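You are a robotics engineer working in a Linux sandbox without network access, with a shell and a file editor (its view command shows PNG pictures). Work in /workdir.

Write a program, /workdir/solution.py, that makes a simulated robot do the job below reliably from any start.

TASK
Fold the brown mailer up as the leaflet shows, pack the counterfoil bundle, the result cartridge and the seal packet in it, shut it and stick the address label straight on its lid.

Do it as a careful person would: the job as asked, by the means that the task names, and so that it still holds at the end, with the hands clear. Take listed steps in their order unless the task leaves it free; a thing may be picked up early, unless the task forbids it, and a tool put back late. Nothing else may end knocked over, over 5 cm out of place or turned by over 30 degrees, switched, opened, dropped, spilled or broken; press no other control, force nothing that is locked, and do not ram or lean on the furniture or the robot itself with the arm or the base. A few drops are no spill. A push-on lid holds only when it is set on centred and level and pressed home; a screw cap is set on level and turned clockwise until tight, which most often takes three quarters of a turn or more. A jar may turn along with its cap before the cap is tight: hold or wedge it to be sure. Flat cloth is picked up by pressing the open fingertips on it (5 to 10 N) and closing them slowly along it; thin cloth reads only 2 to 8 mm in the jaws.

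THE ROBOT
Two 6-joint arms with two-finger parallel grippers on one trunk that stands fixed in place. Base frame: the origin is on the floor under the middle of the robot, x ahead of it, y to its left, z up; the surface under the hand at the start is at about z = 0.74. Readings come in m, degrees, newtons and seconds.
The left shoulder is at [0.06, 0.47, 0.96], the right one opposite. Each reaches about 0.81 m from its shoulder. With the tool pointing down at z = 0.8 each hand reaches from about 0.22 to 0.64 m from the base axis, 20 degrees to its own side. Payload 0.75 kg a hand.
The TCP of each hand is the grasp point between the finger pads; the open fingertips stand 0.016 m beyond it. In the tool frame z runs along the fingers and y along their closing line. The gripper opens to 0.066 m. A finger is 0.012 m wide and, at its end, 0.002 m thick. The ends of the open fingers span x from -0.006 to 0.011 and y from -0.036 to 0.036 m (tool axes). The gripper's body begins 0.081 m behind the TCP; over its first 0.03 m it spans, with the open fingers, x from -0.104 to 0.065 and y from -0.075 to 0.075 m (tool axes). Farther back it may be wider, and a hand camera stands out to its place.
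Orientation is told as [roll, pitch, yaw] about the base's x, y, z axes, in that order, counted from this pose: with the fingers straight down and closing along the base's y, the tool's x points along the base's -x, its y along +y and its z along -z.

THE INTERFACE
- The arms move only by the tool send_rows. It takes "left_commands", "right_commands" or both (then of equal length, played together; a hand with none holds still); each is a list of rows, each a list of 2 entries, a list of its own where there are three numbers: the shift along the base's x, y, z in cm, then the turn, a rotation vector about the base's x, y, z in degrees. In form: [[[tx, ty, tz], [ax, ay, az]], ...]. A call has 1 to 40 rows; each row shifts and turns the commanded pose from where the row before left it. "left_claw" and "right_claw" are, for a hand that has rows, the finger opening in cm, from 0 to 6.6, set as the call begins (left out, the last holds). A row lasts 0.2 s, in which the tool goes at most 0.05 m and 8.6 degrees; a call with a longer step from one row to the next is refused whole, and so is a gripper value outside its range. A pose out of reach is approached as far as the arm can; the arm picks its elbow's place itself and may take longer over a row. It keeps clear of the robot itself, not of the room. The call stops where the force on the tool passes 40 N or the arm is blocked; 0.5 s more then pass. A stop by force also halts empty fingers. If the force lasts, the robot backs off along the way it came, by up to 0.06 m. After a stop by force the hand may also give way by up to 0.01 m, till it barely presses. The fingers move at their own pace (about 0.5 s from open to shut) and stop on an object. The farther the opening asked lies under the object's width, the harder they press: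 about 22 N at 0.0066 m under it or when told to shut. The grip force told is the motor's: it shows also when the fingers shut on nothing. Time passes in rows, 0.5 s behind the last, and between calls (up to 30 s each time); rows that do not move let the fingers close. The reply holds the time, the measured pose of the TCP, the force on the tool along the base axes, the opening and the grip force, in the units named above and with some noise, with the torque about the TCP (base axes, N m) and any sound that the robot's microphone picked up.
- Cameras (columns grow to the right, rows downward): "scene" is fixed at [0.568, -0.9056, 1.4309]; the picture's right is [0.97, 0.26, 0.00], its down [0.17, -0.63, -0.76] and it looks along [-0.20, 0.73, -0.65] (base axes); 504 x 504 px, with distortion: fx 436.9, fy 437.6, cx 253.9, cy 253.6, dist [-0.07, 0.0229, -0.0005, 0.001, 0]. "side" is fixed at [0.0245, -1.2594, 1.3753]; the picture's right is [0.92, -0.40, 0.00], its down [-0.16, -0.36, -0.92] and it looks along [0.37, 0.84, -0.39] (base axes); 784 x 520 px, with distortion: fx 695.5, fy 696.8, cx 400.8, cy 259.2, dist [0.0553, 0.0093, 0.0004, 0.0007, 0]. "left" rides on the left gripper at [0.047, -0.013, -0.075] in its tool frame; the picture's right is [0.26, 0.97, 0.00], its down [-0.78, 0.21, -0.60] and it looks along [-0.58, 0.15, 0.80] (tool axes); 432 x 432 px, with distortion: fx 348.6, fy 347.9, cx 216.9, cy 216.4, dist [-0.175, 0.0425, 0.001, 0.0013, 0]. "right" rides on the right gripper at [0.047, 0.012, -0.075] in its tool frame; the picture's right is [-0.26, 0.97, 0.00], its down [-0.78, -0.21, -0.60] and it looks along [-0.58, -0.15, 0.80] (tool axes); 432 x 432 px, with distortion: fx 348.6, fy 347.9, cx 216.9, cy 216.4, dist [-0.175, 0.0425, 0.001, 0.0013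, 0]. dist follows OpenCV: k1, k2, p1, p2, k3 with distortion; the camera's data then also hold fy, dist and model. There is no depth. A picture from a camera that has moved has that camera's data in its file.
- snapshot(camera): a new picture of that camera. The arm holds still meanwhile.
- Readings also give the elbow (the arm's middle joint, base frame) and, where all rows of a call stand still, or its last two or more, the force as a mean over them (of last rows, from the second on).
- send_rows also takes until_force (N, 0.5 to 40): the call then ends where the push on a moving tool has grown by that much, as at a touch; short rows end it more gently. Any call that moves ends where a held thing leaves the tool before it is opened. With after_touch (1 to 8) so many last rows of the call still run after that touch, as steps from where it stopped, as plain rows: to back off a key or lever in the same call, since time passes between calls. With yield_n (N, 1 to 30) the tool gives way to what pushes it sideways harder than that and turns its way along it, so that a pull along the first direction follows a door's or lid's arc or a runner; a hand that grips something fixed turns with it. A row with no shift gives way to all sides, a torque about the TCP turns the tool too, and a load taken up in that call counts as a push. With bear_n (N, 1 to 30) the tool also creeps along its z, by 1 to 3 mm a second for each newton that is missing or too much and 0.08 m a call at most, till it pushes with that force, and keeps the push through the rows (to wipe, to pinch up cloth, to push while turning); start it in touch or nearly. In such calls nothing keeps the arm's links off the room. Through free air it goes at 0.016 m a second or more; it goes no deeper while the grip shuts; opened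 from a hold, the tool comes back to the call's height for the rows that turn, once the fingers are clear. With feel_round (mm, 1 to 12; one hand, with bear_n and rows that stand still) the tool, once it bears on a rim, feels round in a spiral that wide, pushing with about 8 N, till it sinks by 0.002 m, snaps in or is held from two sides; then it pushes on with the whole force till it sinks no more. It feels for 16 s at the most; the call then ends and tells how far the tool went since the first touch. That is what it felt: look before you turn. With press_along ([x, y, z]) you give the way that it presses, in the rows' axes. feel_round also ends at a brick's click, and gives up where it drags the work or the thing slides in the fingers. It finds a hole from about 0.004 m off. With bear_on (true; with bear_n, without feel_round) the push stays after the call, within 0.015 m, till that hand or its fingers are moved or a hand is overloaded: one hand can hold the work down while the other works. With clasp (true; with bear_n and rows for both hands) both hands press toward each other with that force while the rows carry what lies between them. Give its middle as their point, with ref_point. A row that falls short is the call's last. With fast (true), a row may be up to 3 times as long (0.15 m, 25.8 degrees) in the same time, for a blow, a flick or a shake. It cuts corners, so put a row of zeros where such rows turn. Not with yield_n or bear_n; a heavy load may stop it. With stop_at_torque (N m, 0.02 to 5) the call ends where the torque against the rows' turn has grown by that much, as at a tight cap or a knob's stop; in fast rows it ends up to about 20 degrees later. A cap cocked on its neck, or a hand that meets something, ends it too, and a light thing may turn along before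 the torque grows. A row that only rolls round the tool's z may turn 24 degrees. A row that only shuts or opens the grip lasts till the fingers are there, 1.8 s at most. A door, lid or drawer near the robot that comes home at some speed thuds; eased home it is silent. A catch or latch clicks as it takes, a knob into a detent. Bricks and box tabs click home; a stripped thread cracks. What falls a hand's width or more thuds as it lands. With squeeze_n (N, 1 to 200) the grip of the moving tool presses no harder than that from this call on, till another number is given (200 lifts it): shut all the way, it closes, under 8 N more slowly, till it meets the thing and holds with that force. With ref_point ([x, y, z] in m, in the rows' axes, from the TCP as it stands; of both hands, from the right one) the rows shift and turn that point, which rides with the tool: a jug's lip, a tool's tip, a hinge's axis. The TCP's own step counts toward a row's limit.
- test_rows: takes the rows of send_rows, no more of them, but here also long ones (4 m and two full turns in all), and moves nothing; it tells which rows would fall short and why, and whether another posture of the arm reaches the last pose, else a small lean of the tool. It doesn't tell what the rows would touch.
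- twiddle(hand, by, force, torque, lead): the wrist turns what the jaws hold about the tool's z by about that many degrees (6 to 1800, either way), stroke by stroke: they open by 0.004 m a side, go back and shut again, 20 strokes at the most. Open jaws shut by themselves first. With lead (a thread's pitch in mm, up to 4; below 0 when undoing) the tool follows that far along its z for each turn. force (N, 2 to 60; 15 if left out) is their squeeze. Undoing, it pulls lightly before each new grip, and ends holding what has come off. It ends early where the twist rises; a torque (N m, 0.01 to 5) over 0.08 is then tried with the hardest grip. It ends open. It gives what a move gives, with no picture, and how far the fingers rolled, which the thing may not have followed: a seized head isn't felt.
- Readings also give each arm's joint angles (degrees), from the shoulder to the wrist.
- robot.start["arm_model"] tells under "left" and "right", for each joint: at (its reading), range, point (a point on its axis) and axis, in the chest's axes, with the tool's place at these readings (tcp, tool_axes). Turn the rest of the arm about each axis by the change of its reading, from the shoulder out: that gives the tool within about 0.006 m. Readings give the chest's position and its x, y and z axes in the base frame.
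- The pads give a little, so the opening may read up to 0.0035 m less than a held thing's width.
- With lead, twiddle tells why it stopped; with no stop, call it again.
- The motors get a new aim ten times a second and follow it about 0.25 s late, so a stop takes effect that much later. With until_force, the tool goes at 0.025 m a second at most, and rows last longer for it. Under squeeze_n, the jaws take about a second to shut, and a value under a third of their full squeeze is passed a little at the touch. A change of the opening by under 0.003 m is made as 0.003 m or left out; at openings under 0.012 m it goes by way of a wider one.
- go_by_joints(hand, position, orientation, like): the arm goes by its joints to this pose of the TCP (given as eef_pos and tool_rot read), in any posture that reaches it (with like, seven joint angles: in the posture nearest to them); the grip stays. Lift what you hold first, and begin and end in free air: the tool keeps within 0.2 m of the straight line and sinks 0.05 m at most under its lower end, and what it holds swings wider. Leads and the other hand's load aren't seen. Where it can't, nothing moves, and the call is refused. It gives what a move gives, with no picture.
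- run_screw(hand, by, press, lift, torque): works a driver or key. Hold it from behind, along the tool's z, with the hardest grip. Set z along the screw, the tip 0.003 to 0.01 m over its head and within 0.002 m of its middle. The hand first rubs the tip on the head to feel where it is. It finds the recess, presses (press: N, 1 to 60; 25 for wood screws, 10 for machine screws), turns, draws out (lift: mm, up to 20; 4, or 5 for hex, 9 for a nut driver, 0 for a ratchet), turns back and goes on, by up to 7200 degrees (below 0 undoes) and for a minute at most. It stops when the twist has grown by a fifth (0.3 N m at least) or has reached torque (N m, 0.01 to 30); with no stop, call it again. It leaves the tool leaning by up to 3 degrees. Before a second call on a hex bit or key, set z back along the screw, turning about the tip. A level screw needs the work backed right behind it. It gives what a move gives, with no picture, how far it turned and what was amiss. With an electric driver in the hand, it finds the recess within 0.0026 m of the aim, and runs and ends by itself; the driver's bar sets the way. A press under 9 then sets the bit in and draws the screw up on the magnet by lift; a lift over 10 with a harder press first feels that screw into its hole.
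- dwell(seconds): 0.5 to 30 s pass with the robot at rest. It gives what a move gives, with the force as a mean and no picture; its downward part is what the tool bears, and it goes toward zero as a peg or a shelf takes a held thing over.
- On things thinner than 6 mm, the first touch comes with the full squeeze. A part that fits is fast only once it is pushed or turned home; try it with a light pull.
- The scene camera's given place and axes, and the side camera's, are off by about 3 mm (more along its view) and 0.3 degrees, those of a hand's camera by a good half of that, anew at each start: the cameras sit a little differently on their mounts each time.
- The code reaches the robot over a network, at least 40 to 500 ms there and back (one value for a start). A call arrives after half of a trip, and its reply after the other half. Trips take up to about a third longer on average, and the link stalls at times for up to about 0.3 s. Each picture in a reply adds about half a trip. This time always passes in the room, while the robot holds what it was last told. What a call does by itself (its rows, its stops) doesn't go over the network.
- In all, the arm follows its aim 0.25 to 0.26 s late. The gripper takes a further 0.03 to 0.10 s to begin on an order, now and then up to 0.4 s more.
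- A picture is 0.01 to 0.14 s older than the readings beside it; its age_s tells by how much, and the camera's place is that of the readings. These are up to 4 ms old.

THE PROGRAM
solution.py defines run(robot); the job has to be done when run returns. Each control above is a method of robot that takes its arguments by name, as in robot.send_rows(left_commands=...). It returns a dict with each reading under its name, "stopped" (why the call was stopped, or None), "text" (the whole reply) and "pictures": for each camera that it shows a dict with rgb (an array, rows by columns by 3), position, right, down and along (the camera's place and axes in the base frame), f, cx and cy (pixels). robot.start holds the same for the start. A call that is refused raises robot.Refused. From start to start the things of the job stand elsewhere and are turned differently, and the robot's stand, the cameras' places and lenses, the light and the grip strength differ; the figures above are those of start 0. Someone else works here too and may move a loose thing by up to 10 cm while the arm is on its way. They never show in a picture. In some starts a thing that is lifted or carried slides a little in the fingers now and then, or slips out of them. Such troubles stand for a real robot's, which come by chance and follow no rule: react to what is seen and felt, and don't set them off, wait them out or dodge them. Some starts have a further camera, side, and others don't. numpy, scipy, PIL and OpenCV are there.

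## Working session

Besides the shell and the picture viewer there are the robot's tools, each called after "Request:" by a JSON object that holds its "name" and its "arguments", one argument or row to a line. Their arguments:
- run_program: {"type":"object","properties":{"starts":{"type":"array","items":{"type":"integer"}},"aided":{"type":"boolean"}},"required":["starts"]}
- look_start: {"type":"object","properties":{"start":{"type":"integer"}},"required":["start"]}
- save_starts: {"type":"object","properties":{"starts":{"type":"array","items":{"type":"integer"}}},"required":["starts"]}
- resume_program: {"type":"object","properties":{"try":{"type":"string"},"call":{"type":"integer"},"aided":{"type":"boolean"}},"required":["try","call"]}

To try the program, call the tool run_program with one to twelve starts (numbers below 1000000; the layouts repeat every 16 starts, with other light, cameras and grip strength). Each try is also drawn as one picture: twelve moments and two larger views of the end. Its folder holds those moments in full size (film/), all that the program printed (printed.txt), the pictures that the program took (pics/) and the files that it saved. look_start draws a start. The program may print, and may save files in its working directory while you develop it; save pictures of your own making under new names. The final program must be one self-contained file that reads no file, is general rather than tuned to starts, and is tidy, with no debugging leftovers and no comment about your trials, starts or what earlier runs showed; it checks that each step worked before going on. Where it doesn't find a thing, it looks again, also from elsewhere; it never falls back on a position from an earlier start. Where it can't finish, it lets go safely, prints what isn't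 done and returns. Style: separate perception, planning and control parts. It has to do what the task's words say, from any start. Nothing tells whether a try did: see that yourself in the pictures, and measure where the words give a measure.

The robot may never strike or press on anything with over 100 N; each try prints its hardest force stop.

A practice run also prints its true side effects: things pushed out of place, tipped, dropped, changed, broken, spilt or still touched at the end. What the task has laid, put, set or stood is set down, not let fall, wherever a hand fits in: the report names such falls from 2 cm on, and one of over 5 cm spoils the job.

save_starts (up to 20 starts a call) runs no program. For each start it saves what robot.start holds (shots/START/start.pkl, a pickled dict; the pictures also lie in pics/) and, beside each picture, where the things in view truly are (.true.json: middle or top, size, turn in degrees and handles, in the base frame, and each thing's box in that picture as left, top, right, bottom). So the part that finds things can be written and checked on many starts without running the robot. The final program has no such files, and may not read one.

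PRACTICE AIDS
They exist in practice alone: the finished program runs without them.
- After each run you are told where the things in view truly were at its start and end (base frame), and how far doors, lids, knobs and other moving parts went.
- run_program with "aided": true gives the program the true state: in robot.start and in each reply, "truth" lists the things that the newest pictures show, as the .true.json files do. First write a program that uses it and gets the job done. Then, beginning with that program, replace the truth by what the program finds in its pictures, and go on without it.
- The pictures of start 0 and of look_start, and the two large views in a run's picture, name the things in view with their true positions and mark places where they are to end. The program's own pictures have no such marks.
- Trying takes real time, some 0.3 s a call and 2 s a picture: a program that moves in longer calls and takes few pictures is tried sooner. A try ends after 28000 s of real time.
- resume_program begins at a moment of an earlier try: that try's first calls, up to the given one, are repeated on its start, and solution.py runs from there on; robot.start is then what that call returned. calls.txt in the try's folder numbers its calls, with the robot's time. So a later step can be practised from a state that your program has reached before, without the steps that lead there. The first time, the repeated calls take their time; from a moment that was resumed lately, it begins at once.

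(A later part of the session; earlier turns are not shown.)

View /workdir/tmp/a.png

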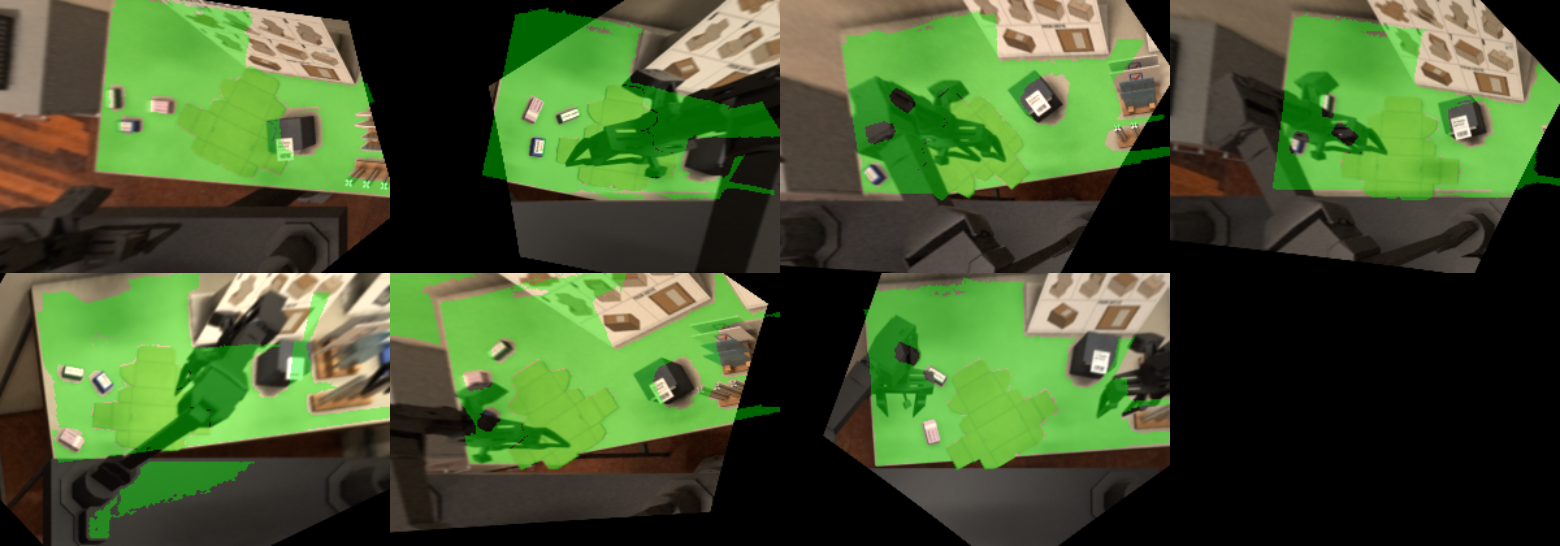

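```bash
cd /workdir && wc -l src/*.py && cat src/0_head.py src/1_model.py src/2_see.py
```

```text
  138 src/0_head.py
  112 src/1_model.py
  266 src/2_see.py
   98 src/3_track.py
   93 src/3b_things.py
   53 src/4_plan.py
  178 src/5_control.py
  464 src/6_job.py
 1402 total
"""Fold the brown mailer, pack the three things, shut it and stick the address label on its lid.

Lengths are in mm, angles in degrees and forces in N. Places are given in the bench frame: x to
the robot's right, y ahead of it, z up from the bench top. The mailer's own frame has its origin
under the middle of its base, x toward its right side and y toward its lid.
"""
from collections import namedtuple

import cv2
import numpy as np
from scipy.ndimage import (distance_transform_edt, gaussian_filter1d, gaussian_gradient_magnitude,
                           map_coordinates, maximum_filter)
from scipy.spatial.transform import Rotation


class Failure(Exception):
    """A step could not be done."""


# --------------------------------------------------------------------------------------------
# Geometry
# --------------------------------------------------------------------------------------------

X, Y, Z = np.eye(3)
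ZERO = np.zeros(3)


def vec(*parts):
    return np.array(parts, float)


def norm(v):
    return np.linalg.norm(v, axis=-1)


def unit(v):
    v = np.asarray(v, float)
    return v / np.maximum(norm(v), 1e-12)[..., None]


def cos_sin(angle):
    return vec(np.cos(np.radians(angle)), np.sin(np.radians(angle)))


def angle_of(x, y):
    return np.degrees(np.arctan2(y, x))


def wrapped(angle, period=360):
    return (angle + period / 2) % period - period / 2


def turn(vector):
    """Rotation matrix of a rotation vector."""
    return cv2.Rodrigues(np.radians(np.asarray(vector, float)))[0]


def turn_vector(matrix):
    return np.degrees(Rotation.from_matrix(matrix).as_rotvec())


class Pose:
    """A frame: its origin p and its axes, the columns of R."""

    def __init__(self, p, R=np.eye(3)):
        self.p, self.R = np.asarray(p, float), R

    @classmethod
    def flat(cls, x, y, yaw, z=0):
        return cls((x, y, z), turn(yaw * Z))

    @property
    def yaw(self):
        return angle_of(*self.R[:2, 0])

    def __mul__(self, inner):
        return Pose(self.p + self.R @ inner.p, self.R @ inner.R)

    def inverse(self):
        return Pose(-self.p @ self.R, self.R.T)

    def outer(self, points):
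        return np.asarray(points, float) @ self.R.T + self.p

    def inner(self, points):
        return (np.asarray(points, float) - self.p) @ self.R

    def nudged(self, change):
        """This frame shifted along and turned about its own axes."""
        return self * Pose(change[:3], turn(change[3:]))

    def change_to(self, other):
        between = self.inverse() * other
        return np.r_[between.p, turn_vector(between.R)]


def at_height(points, z):
    points = np.asarray(points, float)
    return np.concatenate([points, np.full(points.shape[:-1] + (1,), float(z))], -1)


def mirrored(half):
    return half + [(-x, y) for x, y in half[::-1]]


def rectangle(left, right, near, far):
    return vec((right, far), (right, near), (left, near), (left, far))


def along_edges(corners, spacing, closed=True):
    """Points spread along a polyline, and the line's direction at each."""
    corners = np.asarray(corners, float)
    ends = np.roll(corners, -1, 0) if closed else corners[1:]
    points, ways = [], []
    for a, b in zip(corners, ends):
        count = int(norm(b - a) / spacing)
        if count >= 2:
            points += [a + (b - a) * (k + .5) / count for k in range(count)]
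            ways += [unit(b - a)] * count
    return np.array(points), np.array(ways)


def robust_fit(misfit, start, tolerance, restraint=1e-9):
    """Gauss-Newton steps in which misfits beyond a tolerance count less, and a restraint draws
    the values to zero. Gives the best values, their misfits and the Jacobian."""
    values = np.array(start, float)
    for _ in range(2):
        off = misfit(values)
        slopes = np.array([misfit(values + d) - off for d in 1e-3 * np.eye(len(values))]).T / 1e-3
        step = np.zeros(len(values))
        for power in (.5, .5, .5, .5, .5, .5, .75, .75, 1, 1, 1, 1):
            weighted = slopes.T / (1 + ((off + slopes @ step) / tolerance)**2)**power
            step = -np.linalg.solve(weighted @ slopes + restraint * np.eye(len(values)),
                                    weighted @ off + restraint * values)
        values = values + step
    return values, misfit(values), slopes


# --------------------------------------------------------------------------------------------
# Models: the arms and the mailer
# --------------------------------------------------------------------------------------------

SIDE = {'left': -1, 'right': 1}
OTHER = {'left': 'right', 'right': 'left'}
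ROBOT = Pose.flat(0, 0, 90, -740)           # the robot's base frame
UPPER_ARM, UPPER_CRANK = np.hypot(59.55, 300), angle_of(300, 59.55)
FOREARM, WRIST_TO_TCP = 300, 199.7
TIPS = Pose((4, 0, 16))                     # midway between the fingertips, seen from the TCP
FULL_OPENING = 66


def shoulder(hand):
    return vec(470 * SIDE[hand], 60, 220)


def arm_chain(hand, q):
    """The TCP's pose for six joint angles, with a point on each joint's axis and that axis."""
    s = SIDE[hand]
    links = ((ZERO, s * Z, q[0] + 90 * s), (ZERO, Y, q[1]), (vec(59.55, 0, 300), Y, q[2] - 90),
             (FOREARM * X, s * X, q[3]), (ZERO, Y, q[4]), (ZERO, s * X, q[5]))
    frame, points, axes = Pose(shoulder(hand)), [], []
    for offset, axis, angle in links:
        frame = frame * Pose(offset, turn(axis * angle))
        points.append(frame.p)
        axes.append(frame.R @ axis)
    return frame * Pose(WRIST_TO_TCP * X, turn(90 * Y)), np.array(points), np.array(axes)


def tcp_pose(hand, q):
    return arm_chain(hand, q)[0]


def joint_angles(hand, tcp):
    """The elbow-up joint angles that put the TCP at a pose, or None where it is too far."""
    s = SIDE[hand]
    wrist = tcp.outer(-WRIST_TO_TCP * Z) - shoulder(hand)
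    far = norm(wrist)
    if far > UPPER_ARM + FOREARM:
        return None
    waist = angle_of(*wrist[:2])
    rise = np.degrees(np.arccos((UPPER_ARM**2 + far**2 - FOREARM**2) / (2 * UPPER_ARM * far)))
    bend = np.degrees(np.arccos((UPPER_ARM**2 + FOREARM**2 - far**2) / (2 * UPPER_ARM * FOREARM)))
    lift = angle_of(wrist[2], norm(wrist[:2])) - rise - UPPER_CRANK
    elbow = 180 - bend + UPPER_CRANK
    M = (turn(waist * Z) @ turn((lift + elbow - 90) * Y)).T @ tcp.R @ turn(-90 * Y)
    return vec(s * (waist - 90), lift, elbow, s * angle_of(-M[2, 0], M[1, 0]),
               np.degrees(np.arccos(np.clip(M[0, 0], -1, 1))), s * angle_of(M[0, 2], M[0, 1]))


CARD = 3
BLANK = mirrored([
    (55, 277), (64, 274.5), (70.5, 268), (73, 259), (73, 217), (77, 216), (78, 209.5), (133, 190),
    (133, 162), (126, 150), (117, 139), (105, 129.5), (92, 123), (80, 120), (85, 114), (106, 114),
    (133, 98), (133, 58), (129, 54), (133, 51.5), (155, 51.5), (156, 48), (223.5, 46),
    (223.5, -46), (156, -48), (155, -51.5), (133, -51.5), (129, -54), (133, -58), (133, -98),
    (106, -114), (85, -114), (85, -116.5), (11, -116.5), (8, -109), (3, -106)])
Panel = namedtuple('Panel', 'parent hinge out outline')  # as it lies in the flat blank


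def list_panels():
    def across(parent, y, half):
        return Panel(parent, y * Y, np.sign(y) * Y, mirrored(half))

    panels = {
        'base': across(None, 0, [(88, 51.5), (88, -51.5)]),
        'front wall': across('base', -51.5, [(85, -51.5), (85, -116.5), (11, -116.5), (6, -107)]),
        'back wall': across('base', 51.5, [(85, 116.5), (85, 51.5)]),
        'lid': across('back wall', 116.5, [(77, 216.3), (77, 116.5)]),
        'tuck flap': across('lid', 216.3, BLANK[:4] + [(73, 216.3)])}
    for side, s in SIDE.items():
        for name, parent, outline in (
                ('front ear', 'front wall',
                 [(85, -54), (129, -54), (133, -58), (133, -98), (106, -114), (85, -114)]),
                ('back ear', 'back wall',
                 [(85, 114), (106, 114), (133, 98), (133, 58), (129, 54), (85, 54)]),
                ('lid wing', 'lid', [(77, 209.8), *BLANK[7:13], (77, 119.5)]),
                ('outer wall', 'base', [(88, 51.5), (153, 51.5), (153, -51.5), (88, -51.5)]),
                ('wall top', f'{side} outer wall', [(153, 48), (160, 48), (160, -48), (153, -48)]),
                ('inner wall', f'{side} wall top', [(160, 48), (223.5, 46), (223.5, -46), (160, -48)])):
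            panels[f'{side} {name}'] = Panel(parent, s * outline[0][0] * X, s * X,
                                             [(s * x, y) for x, y in outline[::s]])
    return panels


PANELS = list_panels()


def side_panels(side):
    return [f'{side} outer wall', f'{side} wall top', f'{side} inner wall']


def panel_poses(angles, place=Pose(ZERO)):
    """For each panel, the pose that takes it from the flat blank to where these folds put it."""
    poses = {None: place * Pose(CARD / 2 * Z)}
    for name, (parent, hinge, out, _) in PANELS.items():
        fold = turn(vec(out[1], -out[0], 0) * angles.get(name, 0))
        poses[name] = poses[parent] * Pose(hinge - fold @ hinge, fold)
    return poses


Thing = namedtuple('Thing', 'name size tint')   # the tint is its colour against the bench top's
CARTRIDGE = Thing('result cartridge', (68, 44, 17), (-.25, .52))
PACKET = Thing('seal packet', (75, 36, 16), (-.42, -.2))
BUNDLE = Thing('counterfoil bundle', (85, 45, 16), (.1, .17))
THINGS = (CARTRIDGE, PACKET, BUNDLE)

LABEL = rectangle(-27.5, 27.5, -37.5, 37.5)     # its near end stands out over the feeder's edge
FEEDER, FEEDER_HEIGHT = rectangle(-60, 60, -14, 104), 75


# --------------------------------------------------------------------------------------------
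# Perception: pictures and edges
# --------------------------------------------------------------------------------------------

CARD_WARMTH = .305      # by how much the card's log(red / blue) exceeds the bench top's


class View:
    """One picture, with its lens and the place from which it was taken."""

    def __init__(self, camera, picture, q=None):
        self.camera, self.q = camera, q
        self.rgb = cv2.GaussianBlur(np.asarray(picture['rgb'], np.float32) + 1, (0, 0), .8)
        self.focal = vec(picture['f'], picture.get('fy', picture['f']))
        self.centre = vec(picture['cx'], picture['cy'])
        self.distortion = np.array(picture.get('dist', [0] * 5), float)
        axes = np.column_stack([picture[name] for name in ('right', 'down', 'along')])
        self.told = ROBOT * Pose(1000 * np.array(picture['position']),
                                 Rotation.from_matrix(axes).as_matrix())
        self.pose = self.told
        self.light = self.rgb.mean(2)
        self.lit = self.light > .4 * np.percentile(self.light, 80)
        self.warmth = np.log(self.rgb[..., 0] / self.rgb[..., 2])
        self.bench_tint = np.zeros(2)

    @property
    def tint(self):
        """By how much log(red / green) and log(blue / green) exceed the bench top's."""
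        return np.log(self.rgb[..., ::2] / self.rgb[..., 1:2]) - self.bench_tint

    @property
    def bench_warmth(self):
        return self.bench_tint[0] - self.bench_tint[1]

    @property
    def brownness(self):
        """Nothing on the bench top and on black, and growing with the light on card."""
        return self.rgb[..., 0] - np.exp(self.bench_warmth) * self.rgb[..., 2]

    @property
    def card_evidence(self):
        """Positive on card, lit or shaded, negative on other lit things, and nothing in the dark."""
        excess = (self.warmth - self.bench_warmth) / CARD_WARMTH
        strong = self.brownness > .1 * np.percentile(self.light, 80)
        return np.interp(excess, (.4, .8, 2.2, 3), (-1, 1, 1, 0)) * (self.lit | strong)

    def pixels(self, points, pose=None):
        ray = (pose or self.pose).inner(points)
        x, y = np.clip(ray[..., :2] / np.maximum(ray[..., 2:], 1), -1.5, 1.5).T
        k1, k2, p1, p2, k3 = self.distortion
        r = x * x + y * y
        gain = 1 + r * (k1 + r * (k2 + r * k3))
        bent = np.array([x * gain + 2 * p1 * x * y + p2 * (r + 2 * x * x),
                         y * gain + 2 * p2 * x * y + p1 * (r + 2 * y * y)]).T
        return bent * self.focal + self.centre

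    def shows(self, pixels, margin=3):
        return ((pixels > margin) & (pixels < vec(*self.light.shape[::-1]) - 1 - margin)).all(-1)

    def normals(self, points, ways, pose=None):
        """The picture's direction to the left of edges, as one walks along them on the picture."""
        step = unit(self.pixels(points + .1 * ways, pose) - self.pixels(points, pose))
        return np.c_[step[:, 1], -step[:, 0]]

    def from_above(self, image, grid):
        """An image of this view, resampled at a grid of points; zero where they are unseen."""
        return cv2.remap(np.float32(image), np.float32(self.pixels(grid)), None, cv2.INTER_LINEAR)


def sample(image, pixels):
    return map_coordinates(image, [pixels[..., 1], pixels[..., 0]], order=1, mode='nearest')


def steepest_fall(image, pixels, normals, reach, weigh=None):
    """Where along each normal the image falls most steeply, and how steeply."""
    steps = np.arange(-reach - 4, reach + 4.01, .5)
    line = pixels[:, None] + normals[:, None] * steps[:, None]
    fall = -gaussian_filter1d(sample(image, line), 1.5, order=1, axis=1)
    if weigh:
        fall *= weigh(line)
    rows, best = np.arange(len(fall)), 8 + fall[:, 8:-8].argmax(1)
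    before, peak, after = (fall[rows, best + k] for k in (-1, 0, 1))
    shift = np.clip(.25 * (before - after) / np.minimum(before + after - 2 * peak, -1e-6), -.5, .5)
    return pixels + normals * (steps[best] + shift)[:, None], peak


def bench_tint(views):
    """The bench top's tint in one camera's pictures of bench and card."""
    warmth = np.concatenate([view.warmth[view.lit] for view in views])
    tints = np.concatenate([view.tint[view.lit] + view.bench_tint for view in views])
    counts = np.sqrt(gaussian_filter1d(np.histogram(warmth, 200, (-.5, 1.5))[0] * 1., 2))
    apart = round(100 * CARD_WARMTH)
    bench = np.argmax(counts[:-apart] + counts[apart:]) / 100 - .495
    return np.median(tints[abs(warmth - bench) < .03], 0)


# --------------------------------------------------------------------------------------------
# Perception: the flat blank, and the arms' calibration on it
# --------------------------------------------------------------------------------------------

MAP_CELL = 5
MAP = np.stack(np.meshgrid(np.arange(-750, 750, MAP_CELL), np.arange(-100, 950, MAP_CELL)), -1)
FINGER_RIM = ((11, 7.1, 3), (8.4, 2.5, 15.2), (8.4, 0, 15.2), (-1, 0, 15.2), (-7.5, 0, -18))
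Sighting = namedtuple('Sighting', 'view pose weight')   # a camera's pose in the blank's frame


def cells_within(*outlines):
    cells = np.zeros(MAP.shape[:2], np.uint8)
    for outline in outlines:
        cv2.fillPoly(cells, [np.int32(16 * (outline[:, :2] - MAP[0, 0]) / MAP_CELL)], 1, shift=4)
    return cells > 0


def blank_scores(view, yaws):
    """How well the flat blank matches a picture, for each yaw and each cell of the map."""
    excess = (view.warmth - view.bench_warmth) / CARD_WARMTH
    evidence = np.clip(3 - 6 * abs(excess - 1), -1, 1) * view.lit
    seen = view.from_above(evidence, at_height(MAP, CARD))
    scores = []
    for yaw in yaws:
        shape = np.zeros((131, 131), np.float32)
        cv2.fillPoly(shape, [np.int32(BLANK @ turn(-yaw * Z)[:2, :2] / MAP_CELL + 65.5)], 1)
        scores.append(cv2.filter2D(seen, -1, 2 * shape - maximum_filter(shape, 9),
                                   borderType=cv2.BORDER_CONSTANT))
    return np.array(scores)


def find_blank(views):
    """The blank's rough pose as each picture has it, or None where no blank shows."""
    yaws = np.arange(0, 360, 5)
    scores = [blank_scores(view, yaws) for view in views]
    total = sum(maximum_filter(score, (3, 9, 9), mode='wrap') + score for score in scores)
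    k, row, column = np.unravel_index(total.argmax(), total.shape)
    if total.max() < 3000:
        return None
    near = (abs(wrapped(yaws - yaws[k])) <= 15)[:, None, None] & (norm(MAP - MAP[row, column]) < 90)
    peaks = [np.unravel_index((score * near).argmax(), total.shape) for score in scores]
    return [Pose.flat(*MAP[row, column], yaws[k]) for k, row, column in peaks]


def fit_camera(view, pose, points, ways, image, reaches, firmness, least_fall, weigh=None):
    """Moves a camera's pose till known edges lie on the picture's. Gives the pose, the edge
    points that agree, those that were looked for, and the Jacobian of the first."""
    for reach in reaches:
        pixels = view.pixels(points, pose)
        shown = np.flatnonzero(view.shows(pixels))
        normals = view.normals(points[shown], ways[shown], pose)
        found, fall = steepest_fall(image, pixels[shown], normals, reach, weigh)
        clear = fall > least_fall

        def misfit(change):
            off = view.pixels(points[shown[clear]], pose.nudged(change)) - found[clear]
            return np.r_[(off * normals[clear]).sum(1), change * firmness]

        change, off, slopes = robust_fit(misfit, np.zeros(6), reach / 8)
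        pose = pose.nudged(change)
    agree = abs(off[:-6]) < 1
    return pose, shown[clear][agree], shown, slopes[:-6][agree]


def sight_blank(view, blank, reach):
    """Measures where a picture was taken from, by the flat blank's outline; None if unsure."""
    points, ways = along_edges(at_height(BLANK, CARD), 4)

    def not_into_dark(line):
        light = sample(view.light, line)
        return np.roll(light, -8, 1) > .5 * np.roll(light, 8, 1)

    reaches = [r for r in (30, 20, 12, 6, 4) if r <= reach]
    pose, agree, shown, slopes = fit_camera(view, blank.inverse() * view.pose, points, ways,
                                            view.brownness, reaches, np.repeat((.1, .3), 3), 1.5,
                                            not_into_dark)
    lit = sample(np.float32(view.lit), view.pixels(points[shown], pose)).sum()
    if len(agree) < max(40, .55 * lit):
        return None
    spread = np.linalg.inv(slopes.T @ slopes / 2 + 1e-6 * np.eye(6)) + np.diag(np.repeat((.3, .004), 3))
    return Sighting(view, pose, np.linalg.cholesky(np.linalg.inv(spread)).T)


def sight_fingers(view):
    """A hand camera's pose in its tool's frame, by the open fingertips; None if unsure."""
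    rims = [(np.array(FINGER_RIM) + FULL_OPENING / 2 * Y) * (1, s, 1) for s in (1, -1)]
    edges = [along_edges(rims[0][::-1], 1.2, False), along_edges(rims[1], 1.2, False)]
    points, ways = (np.vstack(part) for part in zip(*edges))
    mount = tcp_pose(view.camera, view.q).inverse() * view.told
    pose, agree, shown, _ = fit_camera(view, mount, points, ways, -np.log(view.light + 30),
                                       (20, 12, 6, 4), np.repeat((.1, 100), 3), .03)
    return pose if len(agree) > .7 * len(shown) else None


class Calibration:
    """How far the arms' joints and feet and the cameras' mounts are off from what is told."""

    def __init__(self):
        self.joints = {hand: np.zeros(6) for hand in SIDE}
        self.feet = {hand: Pose(ZERO) for hand in SIDE}
        self.mounts = {camera: np.zeros(6) for camera in (*SIDE, 'scene')}
        self.values = np.zeros(40)
        self.mount_shifts = {hand: [] for hand in SIDE}
        self.bench_tints, self.blanks, self.sightings = {}, [], []

    def tcp(self, hand, q):
        return self.feet[hand] * tcp_pose(hand, q + self.joints[hand])

    def camera_pose(self, view):
        change = self.mounts[view.camera]
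        if view.q is None:
            return view.told.nudged(change)
        mount = tcp_pose(view.camera, view.q).inverse() * view.told
        mount = Pose(mount.p + change[:3], mount.R @ turn(change[3:]))
        return self.tcp(view.camera, view.q) * mount

    def see_colours_and_fingers(self, views):
        for view in views:
            if view.camera not in self.bench_tints:
                same = [other for other in views if other.camera == view.camera]
                self.bench_tints[view.camera] = bench_tint(same)
            view.bench_tint = self.bench_tints[view.camera]
            if view.q is not None and (mount := sight_fingers(view)):
                told = tcp_pose(view.camera, view.q).inner(view.told.p)
                self.mount_shifts[view.camera].append(mount.p - told)

    def see_blank(self, views):
        """Refines the calibration by pictures of the flat blank; gives its pose, or None."""
        self.see_colours_and_fingers(views)
        guesses = find_blank(views)
        if not guesses:
            return None
        found = [(sight_blank(view, guess, 20), guess) for view, guess in zip(views, guesses)]
        found = [pair for pair in found if pair[0]]
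        if len(found) < 2:
            return None
        self.blanks.append(found[0][1])
        self.sightings.append([sighting for sighting, _ in found])
        for reach in (12, 6):
            self.solve(views)
            self.sightings[-1] = [sighting for view in views
                                  if (sighting := sight_blank(view, self.blanks[-1], reach))]
        self.solve(views)
        return self.blanks[-1] if len(self.sightings[-1]) >= 2 else None

    def solve(self, views):
        def misfit(values):
            self.joints = dict(zip(self.joints, values[:12].reshape(2, 6)))
            self.mounts = dict(zip(self.mounts, values[12:30].reshape(3, 6)))
            self.blanks = [Pose.flat(*row) for row in values[40:].reshape(-1, 3)]
            self.values = values[:40]
            parts = [offsets / (1.2, 1.2, 1.2, 3, 3, 3) for offsets in self.joints.values()]
            for hand, change in zip(SIDE, values[30:40].reshape(2, 5)):
                foot = Pose(shoulder(hand))
                self.feet[hand] = foot.nudged(np.r_[change, 0]) * foot.inverse()
                parts.append(change / (2.5, 2.5, 2.5, .3, .3))
            for camera, change in self.mounts.items():
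                shifts = self.mount_shifts.get(camera)
                parts += [(change[:3] - np.median(shifts, 0)) / .3 if shifts else change[:3] / 3,
                          change[3:] / .25]
            parts += [seen.weight @ (blank * seen.pose).change_to(self.camera_pose(seen.view))
                      for blank, group in zip(self.blanks, self.sightings) for seen in group]
            return np.concatenate(parts)

        start = np.r_[self.values, np.ravel([(*blank.p[:2], blank.yaw) for blank in self.blanks])]
        misfit(robust_fit(misfit, start, 2)[0])
        for view in views:
            view.pose = self.camera_pose(view)
```

```bash
cd /workdir && cat src/3_track.py src/3b_things.py
```

```text
# --------------------------------------------------------------------------------------------
# Perception: the mailer at any stage of folding, by its outline
# --------------------------------------------------------------------------------------------

CORNERS = {name: np.vstack([at_height(panel.outline, z) for z in (-CARD / 2, CARD / 2)])
           for name, panel in PANELS.items()}
RIMS = {name: along_edges(at_height(panel.outline, 0), 3.4) for name, panel in PANELS.items()}
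SHRINK = 3


def filled(shape, outlines):
    image = np.zeros(shape, np.uint8)
    for pixels in outlines:
        cv2.fillConvexPoly(image, cv2.convexHull(np.int32(16 * pixels)), 1, shift=4)
    return image


class MailerFit:
    """Fits the mailer's place and folds to pictures. The doubts say how far each fold may be from
    what is expected; the values are changes, in units of these doubts."""

    def __init__(self, views, place, angles, doubts):
        self.views, self.names = views, list(doubts)
        self.expected = np.r_[place.p[:2], place.yaw, [angles[name] for name in doubts]]
        self.doubts = np.r_[12, 12, 5, list(doubts.values())]
        self.place, self.angles, self.agreement = place, dict(angles), 0
        self.evidence = [view.card_evidence[::SHRINK, ::SHRINK] for view in views]

    def poses(self, values):
        x, y, yaw, *angles = self.expected + self.doubts * values[:len(self.doubts)]
        self.place = Pose.flat(x, y, yaw)
        self.angles.update(zip(self.names, angles))
        return panel_poses(self.angles, self.place)

    def overlap(self, values):
        poses = self.poses(values)
        corners = [poses[name].outer(points) for name, points in CORNERS.items()]
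        ends = np.cumsum([len(points) for points in corners])[:-1]
        return sum((seen * filled(seen.shape, np.split(view.pixels(np.vstack(corners)) / SHRINK, ends))).sum()
                   for view, seen in zip(self.views, self.evidence)) - 6 * values[3:] @ values[3:]

    def climb(self, values):
        for step, count in ((1, 1), (.6, 2), (.7, 5), (.4, 2), (.2, 2), (.1, 2)):
            for way in np.eye(len(values)):
                values = max((values + k * step * way for k in sorted(range(-count, count + 1), key=abs)),
                             key=self.overlap)
        return values

    def outline(self, view, poses):
        """For each panel, the points of its rim that bound the mailer in a picture; and the
        picture's outward direction at these."""
        rims = {}
        for name, (points, ways) in RIMS.items():
            camera = poses[name].inverse() * view.pose
            normals = view.normals(points, ways, camera) * np.sign(camera.p[2])
            thick = view.pixels(points + Z, camera) - view.pixels(points, camera)
            points = points + np.outer(np.sign((thick * normals).sum(1)), CARD / 2 * Z)
            rims[name] = points, view.pixels(points, camera), normals
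        covered = filled(view.light.shape, [pixels for _, pixels, _ in rims.values()])
        free = {name: view.shows(pixels) & (sample(covered, pixels + 3 * normals) == 0)
                for name, (_, pixels, normals) in rims.items()}
        return ({name: rims[name][0][free[name]] for name in rims},
                np.vstack([rims[name][2][free[name]] for name in rims]))

    def refine(self, values):
        """Moves the outline onto the pictures' edges; each camera may shift a little."""
        values = np.r_[values, np.zeros(3 * len(self.views))]
        for reach in (9, 6, 4, 3):
            outlines = [self.outline(view, self.poses(values)) for view in self.views]

            def pixels(values):
                poses, shifts = self.poses(values), values[len(self.doubts):].reshape(-1, 3)
                return [view.pixels(np.vstack([poses[name].outer(rim[name]) for name in rim]) + shift)
                        for view, (rim, _), shift in zip(self.views, outlines, shifts)]

            edges = [(*steepest_fall(view.brownness, at, normals, reach), normals,
                      sample(np.float32(view.lit), at + 3 * normals) > .5)
                     for view, at, (_, normals) in zip(self.views, pixels(values), outlines)]
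            found, fall, normals, lit = (np.concatenate(part) for part in zip(*edges))

            def misfit(values):
                return ((np.vstack(pixels(values)) - found) * normals).sum(1) * (fall > 1.2) / 3

            values, off, _ = robust_fit(misfit, values, reach / 12, restraint=1)
        agree = (fall > 1.2) & (abs(off) < .5)
        self.agreement = agree.sum() / max((lit | agree).sum(), 100)
        return self

    def near(self):
        return self.refine(self.climb(np.zeros(len(self.doubts))))

    def far(self):
        """Searches the surroundings of the expected place first."""
        grid = np.mgrid[-12:12.1:2, -12:12.1:2, -9:9.1:3].reshape(3, -1).T
        starts = sorted(np.c_[grid, np.zeros((len(grid), len(self.names)))], key=self.overlap)[-4:]
        return self.refine(max(map(self.climb, starts), key=self.overlap))


# --------------------------------------------------------------------------------------------
# Perception: the things to pack, the label and the bare bench
# --------------------------------------------------------------------------------------------

def grid_about(centre, reach, cell):
    steps = np.arange(-reach, reach, cell)
    return np.stack(np.meshgrid(centre[0] + steps, centre[1] + steps), -1)


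def find_thing(thing, views, near=None, floor=0):
    """The pose of a thing's underside, by the best patch of its colour and size; or None."""
    length, width, height = thing.size
    cell = 2.5 if near is None else 1
    grid = grid_about((0, 450), 750, cell) if near is None else grid_about(near, 190, cell)
    disc = cv2.getStructuringElement(cv2.MORPH_ELLIPSE, (int(24 / cell) | 1,) * 2)
    best, least = None, 16
    for view in views:
        tint = view.tint / norm(thing.tint)
        share = tint @ unit(thing.tint)
        coloured = ((share > .5) & (share < 2) & (share > .85 * norm(tint))
                    & (view.light > .15 * np.percentile(view.light, 80)))
        coloured = cv2.morphologyEx(np.uint8(coloured), cv2.MORPH_OPEN, np.ones((2, 2)))
        seen = view.from_above(coloured, at_height(grid, floor + height)) > .5
        count, patches = cv2.connectedComponents(cv2.morphologyEx(np.uint8(seen), cv2.MORPH_CLOSE, disc))
        areas = np.bincount(patches[seen], minlength=count) * cell**2 / (length * width)
        for k in np.flatnonzero((areas > .15) & (areas < 1.5)):
            corners = cv2.boxPoints(cv2.minAreaRect(np.float32(grid[seen & (patches == k)])))
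            across, along = sorted(np.diff(corners[:3], axis=0), key=norm)
            off = abs(norm(along) - length) + abs(norm(across) - width) + 6 * (view.q is None)
            if off < least:
                best, least = Pose.flat(*corners.mean(0), angle_of(*along), floor), off
    return best


def mean_under(image, outline, yaw):
    """For each cell of the map, an image's mean within an outline that is laid there."""
    shape = np.zeros((61, 61), np.float32)
    cv2.fillPoly(shape, [np.int32(outline @ turn(-yaw * Z)[:2, :2] / MAP_CELL + 30.5)], 1)
    return cv2.filter2D(image, -1, shape / shape.sum(), borderType=cv2.BORDER_CONSTANT)


def find_label(views):
    """The label's rough pose, as a light patch on the feeder's dark top; or None."""
    beside = mirrored([(57, 100), (57, -4), (33, -4), (33, 43)])
    yaws, total = np.arange(0, 360, 5), 0
    for view in views:
        blue = cv2.morphologyEx(view.rgb[..., 2], cv2.MORPH_CLOSE, np.ones((5, 5)))
        level = view.from_above(blue / np.median(blue[view.lit]), at_height(MAP, FEEDER_HEIGHT))
        light = np.float32(np.interp(level, (.6, 1.4), (-1, 1)))
        dark = np.float32(np.interp(level, (.15, .3, .7, .95), (0, 1, 1, -1)))
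        total += np.array([np.maximum(0, np.minimum(mean_under(light, .85 * LABEL, yaw),
                                                    mean_under(dark, beside, yaw)))**2 for yaw in yaws])
    k, row, column = np.unravel_index(total.argmax(), total.shape)
    return Pose.flat(*MAP[row, column], yaws[k], FEEDER_HEIGHT) if total.max() > .3 else None


def fit_label(views, pose):
    """Moves the label within its plane onto its edges in close pictures; None if it is not there."""
    points, ways = along_edges(at_height(LABEL, 0), 2.5)
    images = [np.log(30 + cv2.morphologyEx(view.rgb[..., 2], cv2.MORPH_CLOSE, np.ones((11, 11))))
              for view in views]
    for reach in (24, 14, 8, 4):
        def pixels(change):
            return [view.pixels((pose * Pose.flat(*change)).outer(points)) for view in views]

        normals = [view.normals(pose.outer(points), ways @ pose.R.T) for view in views]
        edges = [steepest_fall(*parts, reach) for parts in zip(images, pixels(ZERO), normals)]
        found, fall = (np.concatenate(part) for part in zip(*edges))

        def misfit(change):
            return ((np.vstack(pixels(change)) - found) * np.vstack(normals)).sum(1) * (fall > .012)

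        change, off, _ = robust_fit(misfit, ZERO, reach / 8, restraint=.01)
        pose = pose * Pose.flat(*change)
    return pose if np.mean((fall > .012) & (abs(off) < 2.5)) > .5 else None


def bare_bench(views, blank):
    """The cells of the map that are seen to be bench top, or that lie under the flat blank."""
    under = cells_within(blank.outer(at_height(BLANK, 0)))
    bare = under.copy()
    for view in views:
        plain = gaussian_gradient_magnitude(np.log(view.light), 1) < .022
        plain &= view.lit & (norm(cv2.blur(view.tint, (3, 3))) < .12)
        count, patches = cv2.connectedComponents(cv2.erode(np.uint8(plain), np.ones((3, 3))))
        pixels = view.pixels(at_height(MAP, 0))
        seen = map_coordinates(patches, [pixels[..., 1], pixels[..., 0]], order=0) * ~under
        at_blank = np.bincount(seen[maximum_filter(under, 13)], minlength=count) > 40
        at_blank[np.bincount(patches.ravel())[1:].argmax() + 1 if count > 1 else 0] = True
        bare |= (seen > 0) & at_blank[seen]
    return bare
```

```bash
cd /workdir && cat src/4_plan.py src/5_control.py
```

```text
# --------------------------------------------------------------------------------------------
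# Planning: hand orientations and fingertip paths
# --------------------------------------------------------------------------------------------

FINGERS_DOWN = np.array([[0, -1, 0], [-1, 0, 0], [0, 0, -1.]])


class Aim(Pose):
    """Where the fingertips are to be, and the force with which they push there."""

    def __init__(self, p, R, push=ZERO):
        super().__init__(p, R)
        self.push = np.asarray(push, float)

    def within(self, frame):
        return Aim(frame.outer(self.p), frame.R @ self.R, frame.R @ self.push)

    def shifted(self, shift, push=ZERO):
        return Aim(self.p + shift, self.R, push)


def hand_axes(hand, tilt=0, lean=0, spin=0):
    """Fingers down and closing along x, the camera on the near side. Then the camera is spun
    outward and round, and the hand's body tilted to its own side and leaned ahead."""
    s = SIDE[hand]
    return turn(-lean * X) @ turn(s * tilt * Y) @ turn(s * spin * Z) @ FINGERS_DOWN


def finger_at(point, axes, side, opening, push=ZERO):
    """The aim that puts one fingertip, the one toward side, at a point."""
    across = axes[:, 1] * np.sign(axes[:, 1] @ side)
    return Aim(point - across * opening / 2, axes, push)


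def looking_at(hand, point, axes, distance):
    """The aim from which the hand's camera has a point in the middle of its picture."""
    s = SIDE[hand]
    return Aim(point - axes @ (distance * unit((-.58, -.15 * s, .8)) + (43, 12 * s, -91)), axes)


def side_wall_point(outer, knee, along=63.5):
    """Place (x, z) on the outside of the right inner wall, for the outer wall's angle and the
    sum of the two folds between the walls."""
    return (vec(88, 1.5) + 65 * cos_sin(outer) + 7 * cos_sin(outer + knee / 2)
            + along * cos_sin(outer + knee) + 1.5 * cos_sin(outer + knee - 90))


def ear_point(hand, wall, out, up):
    """A point on an upright ear of the back wall: so far out from that wall, and so far up it."""
    c, n = cos_sin(wall)
    return vec(85 * SIDE[hand], 51.5 + up * c - out * n, 1.5 + up * n + out * c)


# --------------------------------------------------------------------------------------------
# Control: moving the fingertips along paths, with pushes
# --------------------------------------------------------------------------------------------

JOINT_STIFFNESS = np.radians(vec(150, 275, 227, 60, 116, 60)) * 1000    # N mm a degree
TOOL_DOWN = np.diag([-1., 1, -1])
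ROW_LIMITS = vec(4.9, 8.5)                  # cm and degrees
PUSH_PER_ROW = 4


class Stopped(Failure):
    """The robot ended a move early."""


def sag_and_friction(q):
    """By how much the joints give under the arm's weight, and by how much they trail."""
    reach = (UPPER_ARM * cos_sin(q[1] + UPPER_CRANK)[1] + FOREARM * cos_sin(q[1] + q[2])[1]) / 1000
    return vec(0, 2.65 * reach, .2, 0, .1, 0), vec(.15, .13 + 1.6 * reach, .39, .27, .2, .15)


def swing(a, b):
    """The shortest turn that takes the fingers' direction from one pose to another."""
    axis = np.cross(a.R[:, 2], b.R[:, 2])
    return unit(axis) * angle_of(a.R[:, 2] @ b.R[:, 2], norm(axis))


class Arm:
    """One arm's readings, its aim, and the command that makes its soft joints meet that aim."""

    def __init__(self, hand, calibration, reply):
        self.hand, self.calibration = hand, calibration
        self.read(reply)
        self.forget_aim()

    def read(self, reply):
        def reading(name):
            return np.array(reply[f'{self.hand}_{name}'], float)

        axes = Rotation.from_euler('xyz', reading('tool_rot'), degrees=True).as_matrix() @ TOOL_DOWN
        q = joint_angles(self.hand, ROBOT * Pose(1000 * reading('eef_pos'), axes))
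        self.q = np.delete(reading('joint angles'), 2) if q is None else q
        self.force = ROBOT.R @ reading('contact_force')
        self.opening = 1000 * reading('grip_width')

    @property
    def tips(self):
        return self.calibration.tcp(self.hand, self.q) * TIPS

    def forget_aim(self):
        self.command = ROBOT.inverse() * tcp_pose(self.hand, self.q - sag_and_friction(self.q)[0])
        self.aim_q, self.push, self.moving = self.q, ZERO, np.zeros(6)

    @property
    def aim(self):
        tips = self.calibration.tcp(self.hand, self.aim_q) * TIPS
        return Aim(tips.p, tips.R, self.push)

    def posture(self, tips):
        """The joint readings with the fingertips at a pose, or None where they can't be."""
        q = joint_angles(self.hand,
                         self.calibration.feet[self.hand].inverse() * tips * TIPS.inverse())
        if q is not None:
            q = q - self.calibration.joints[self.hand]
            if q[2] > 22 and 6 < q[4] < 122 and max(abs(q[3]), abs(q[5])) < 173:
                return q
        return None

    def reach(self, tips):
        q = self.posture(tips)
        if q is None:
            raise Failure(f'the {self.hand} hand cannot reach {tips.p.round()}')
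        return q

    def way_to(self, goal):
        """The shift, swing and roll from the aim to a goal; the roll suits the last joint."""
        start = self.aim
        tilt = swing(start, goal)
        roll = turn_vector((turn(tilt) @ start.R).T @ goal.R)[2]
        by_joint = SIDE[self.hand] * (self.reach(goal)[5] - self.aim_q[5])
        return goal.p - start.p, tilt, by_joint + wrapped(roll - by_joint)

    def rows_needed(self, goal, step, twist):
        shift, tilt, roll = self.way_to(goal)
        return int(np.ceil(max(1, norm(shift) / step, np.hypot(norm(tilt), roll) / twist,
                               norm(goal.push - self.push) / PUSH_PER_ROW) - 1e-3))

    def rows_to(self, goal, count):
        start = self.aim
        shift, tilt, roll = self.way_to(goal)
        return [self.row(Aim(start.p + t * shift, turn(t * tilt) @ start.R @ turn(t * roll * Z),
                             start.push + t * (goal.push - start.push)))
                for t in np.arange(1, count + 1) / count]

    def row(self, aim):
        q = self.reach(aim)
        self.moving = np.clip(self.moving + (q - self.aim_q) / .1, -1, 1)
        self.aim_q, self.push = q, aim.push
        tcp, points, axes = arm_chain(self.hand, q)
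        strain = np.cross(axes, tcp.outer(TIPS.p) - points) @ aim.push / JOINT_STIFFNESS
        sag, friction = sag_and_friction(q)
        wanted = ROBOT.inverse() * tcp_pose(self.hand, q - sag + friction * self.moving + strain)
        shift = np.round((wanted.p - self.command.p) / 10, 2)
        twist = np.round(turn_vector(wanted.R @ self.command.R.T), 1)
        self.command = Pose(self.command.p + 10 * shift, turn(twist) @ self.command.R)
        return shift, twist


class Rig:
    """Both arms and the cameras."""

    def __init__(self, robot):
        self.robot, self.calibration, self.clicked = robot, Calibration(), False
        self.arms = {hand: Arm(hand, self.calibration, robot.start) for hand in SIDE}

    def read(self, reply):
        self.clicked |= 'click' in reply['text']
        for arm in self.arms.values():
            arm.read(reply)

    def anchor(self, hand):
        """Gives a free arm a known command where it stands."""
        arm = self.arms[hand]
        arm.forget_aim()
        position = np.round(arm.command.p / 1000, 4)
        angles = Rotation.from_matrix(arm.command.R @ TOOL_DOWN).as_euler('xyz', True).round(1)
        self.read(self.robot.go_by_joints(hand=hand, position=position.tolist(),
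                                          orientation=angles.tolist()))
        axes = Rotation.from_euler('xyz', angles, degrees=True).as_matrix() @ TOOL_DOWN
        arm.command = Pose(1000 * position, axes)

    def plan_rows(self, paths, step, twist):
        before = {hand: vars(self.arms[hand]).copy() for hand in paths}
        rows = {hand: [] for hand in paths}
        try:
            for k in range(max(map(len, paths.values()))):
                goals = {hand: path[min(k, len(path) - 1)] for hand, path in paths.items()}
                count = max(self.arms[hand].rows_needed(goal, step, twist)
                            for hand, goal in goals.items())
                for hand, goal in goals.items():
                    rows[hand] += self.arms[hand].rows_to(goal, count)
        except Failure:
            for hand in paths:
                vars(self.arms[hand]).update(before[hand])
            raise
        pieces = 1 + np.max([norm(part) // ROW_LIMITS for part in rows.values()], (0, 2))
        return {hand: np.repeat(part / pieces[:, None, None], pieces.astype(int), 0).tolist()
                for hand, part in rows.items()}

    def move(self, paths, opening=None, step=30, twist=7, rest=0, **options):
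        """Takes hands through their aims together, at most step and twist to a row."""
        paths = {hand: path if isinstance(path, list) else [path] for hand, path in paths.items()}
        rows = {hand: part + [[[0, 0, 0], [0, 0, 0]]] * rest
                for hand, part in self.plan_rows(paths, step, twist).items()}
        if opening is not None:
            options.update({f'{hand}_claw': float(opening) / 10 for hand in paths})
        for first in range(0, max(map(len, rows.values())), 40):
            commands = {f'{hand}_commands': part[first:first + 40] for hand, part in rows.items()}
            reply = self.robot.send_rows(**commands, **options)
            self.read(reply)
            if reply['stopped'] or 'out of reach' in reply['text']:
                for arm in self.arms.values():
                    arm.forget_aim()
                raise Stopped(reply['stopped'] or 'a move fell short')

    def grip(self, hands, opening, **options):
        self.move({hand: self.arms[hand].aim for hand in hands}, opening, **options)

    def wait(self, seconds):
        self.read(self.robot.dwell(seconds=seconds))

    def view(self, camera):
        picture = self.robot.snapshot(camera=camera)['pictures'][camera]
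        view = View(camera, picture, self.arms[camera].q if camera in SIDE else None)
        view.pose = self.calibration.camera_pose(view)
        view.bench_tint = self.calibration.bench_tints.get(camera, view.bench_tint)
        return view
```

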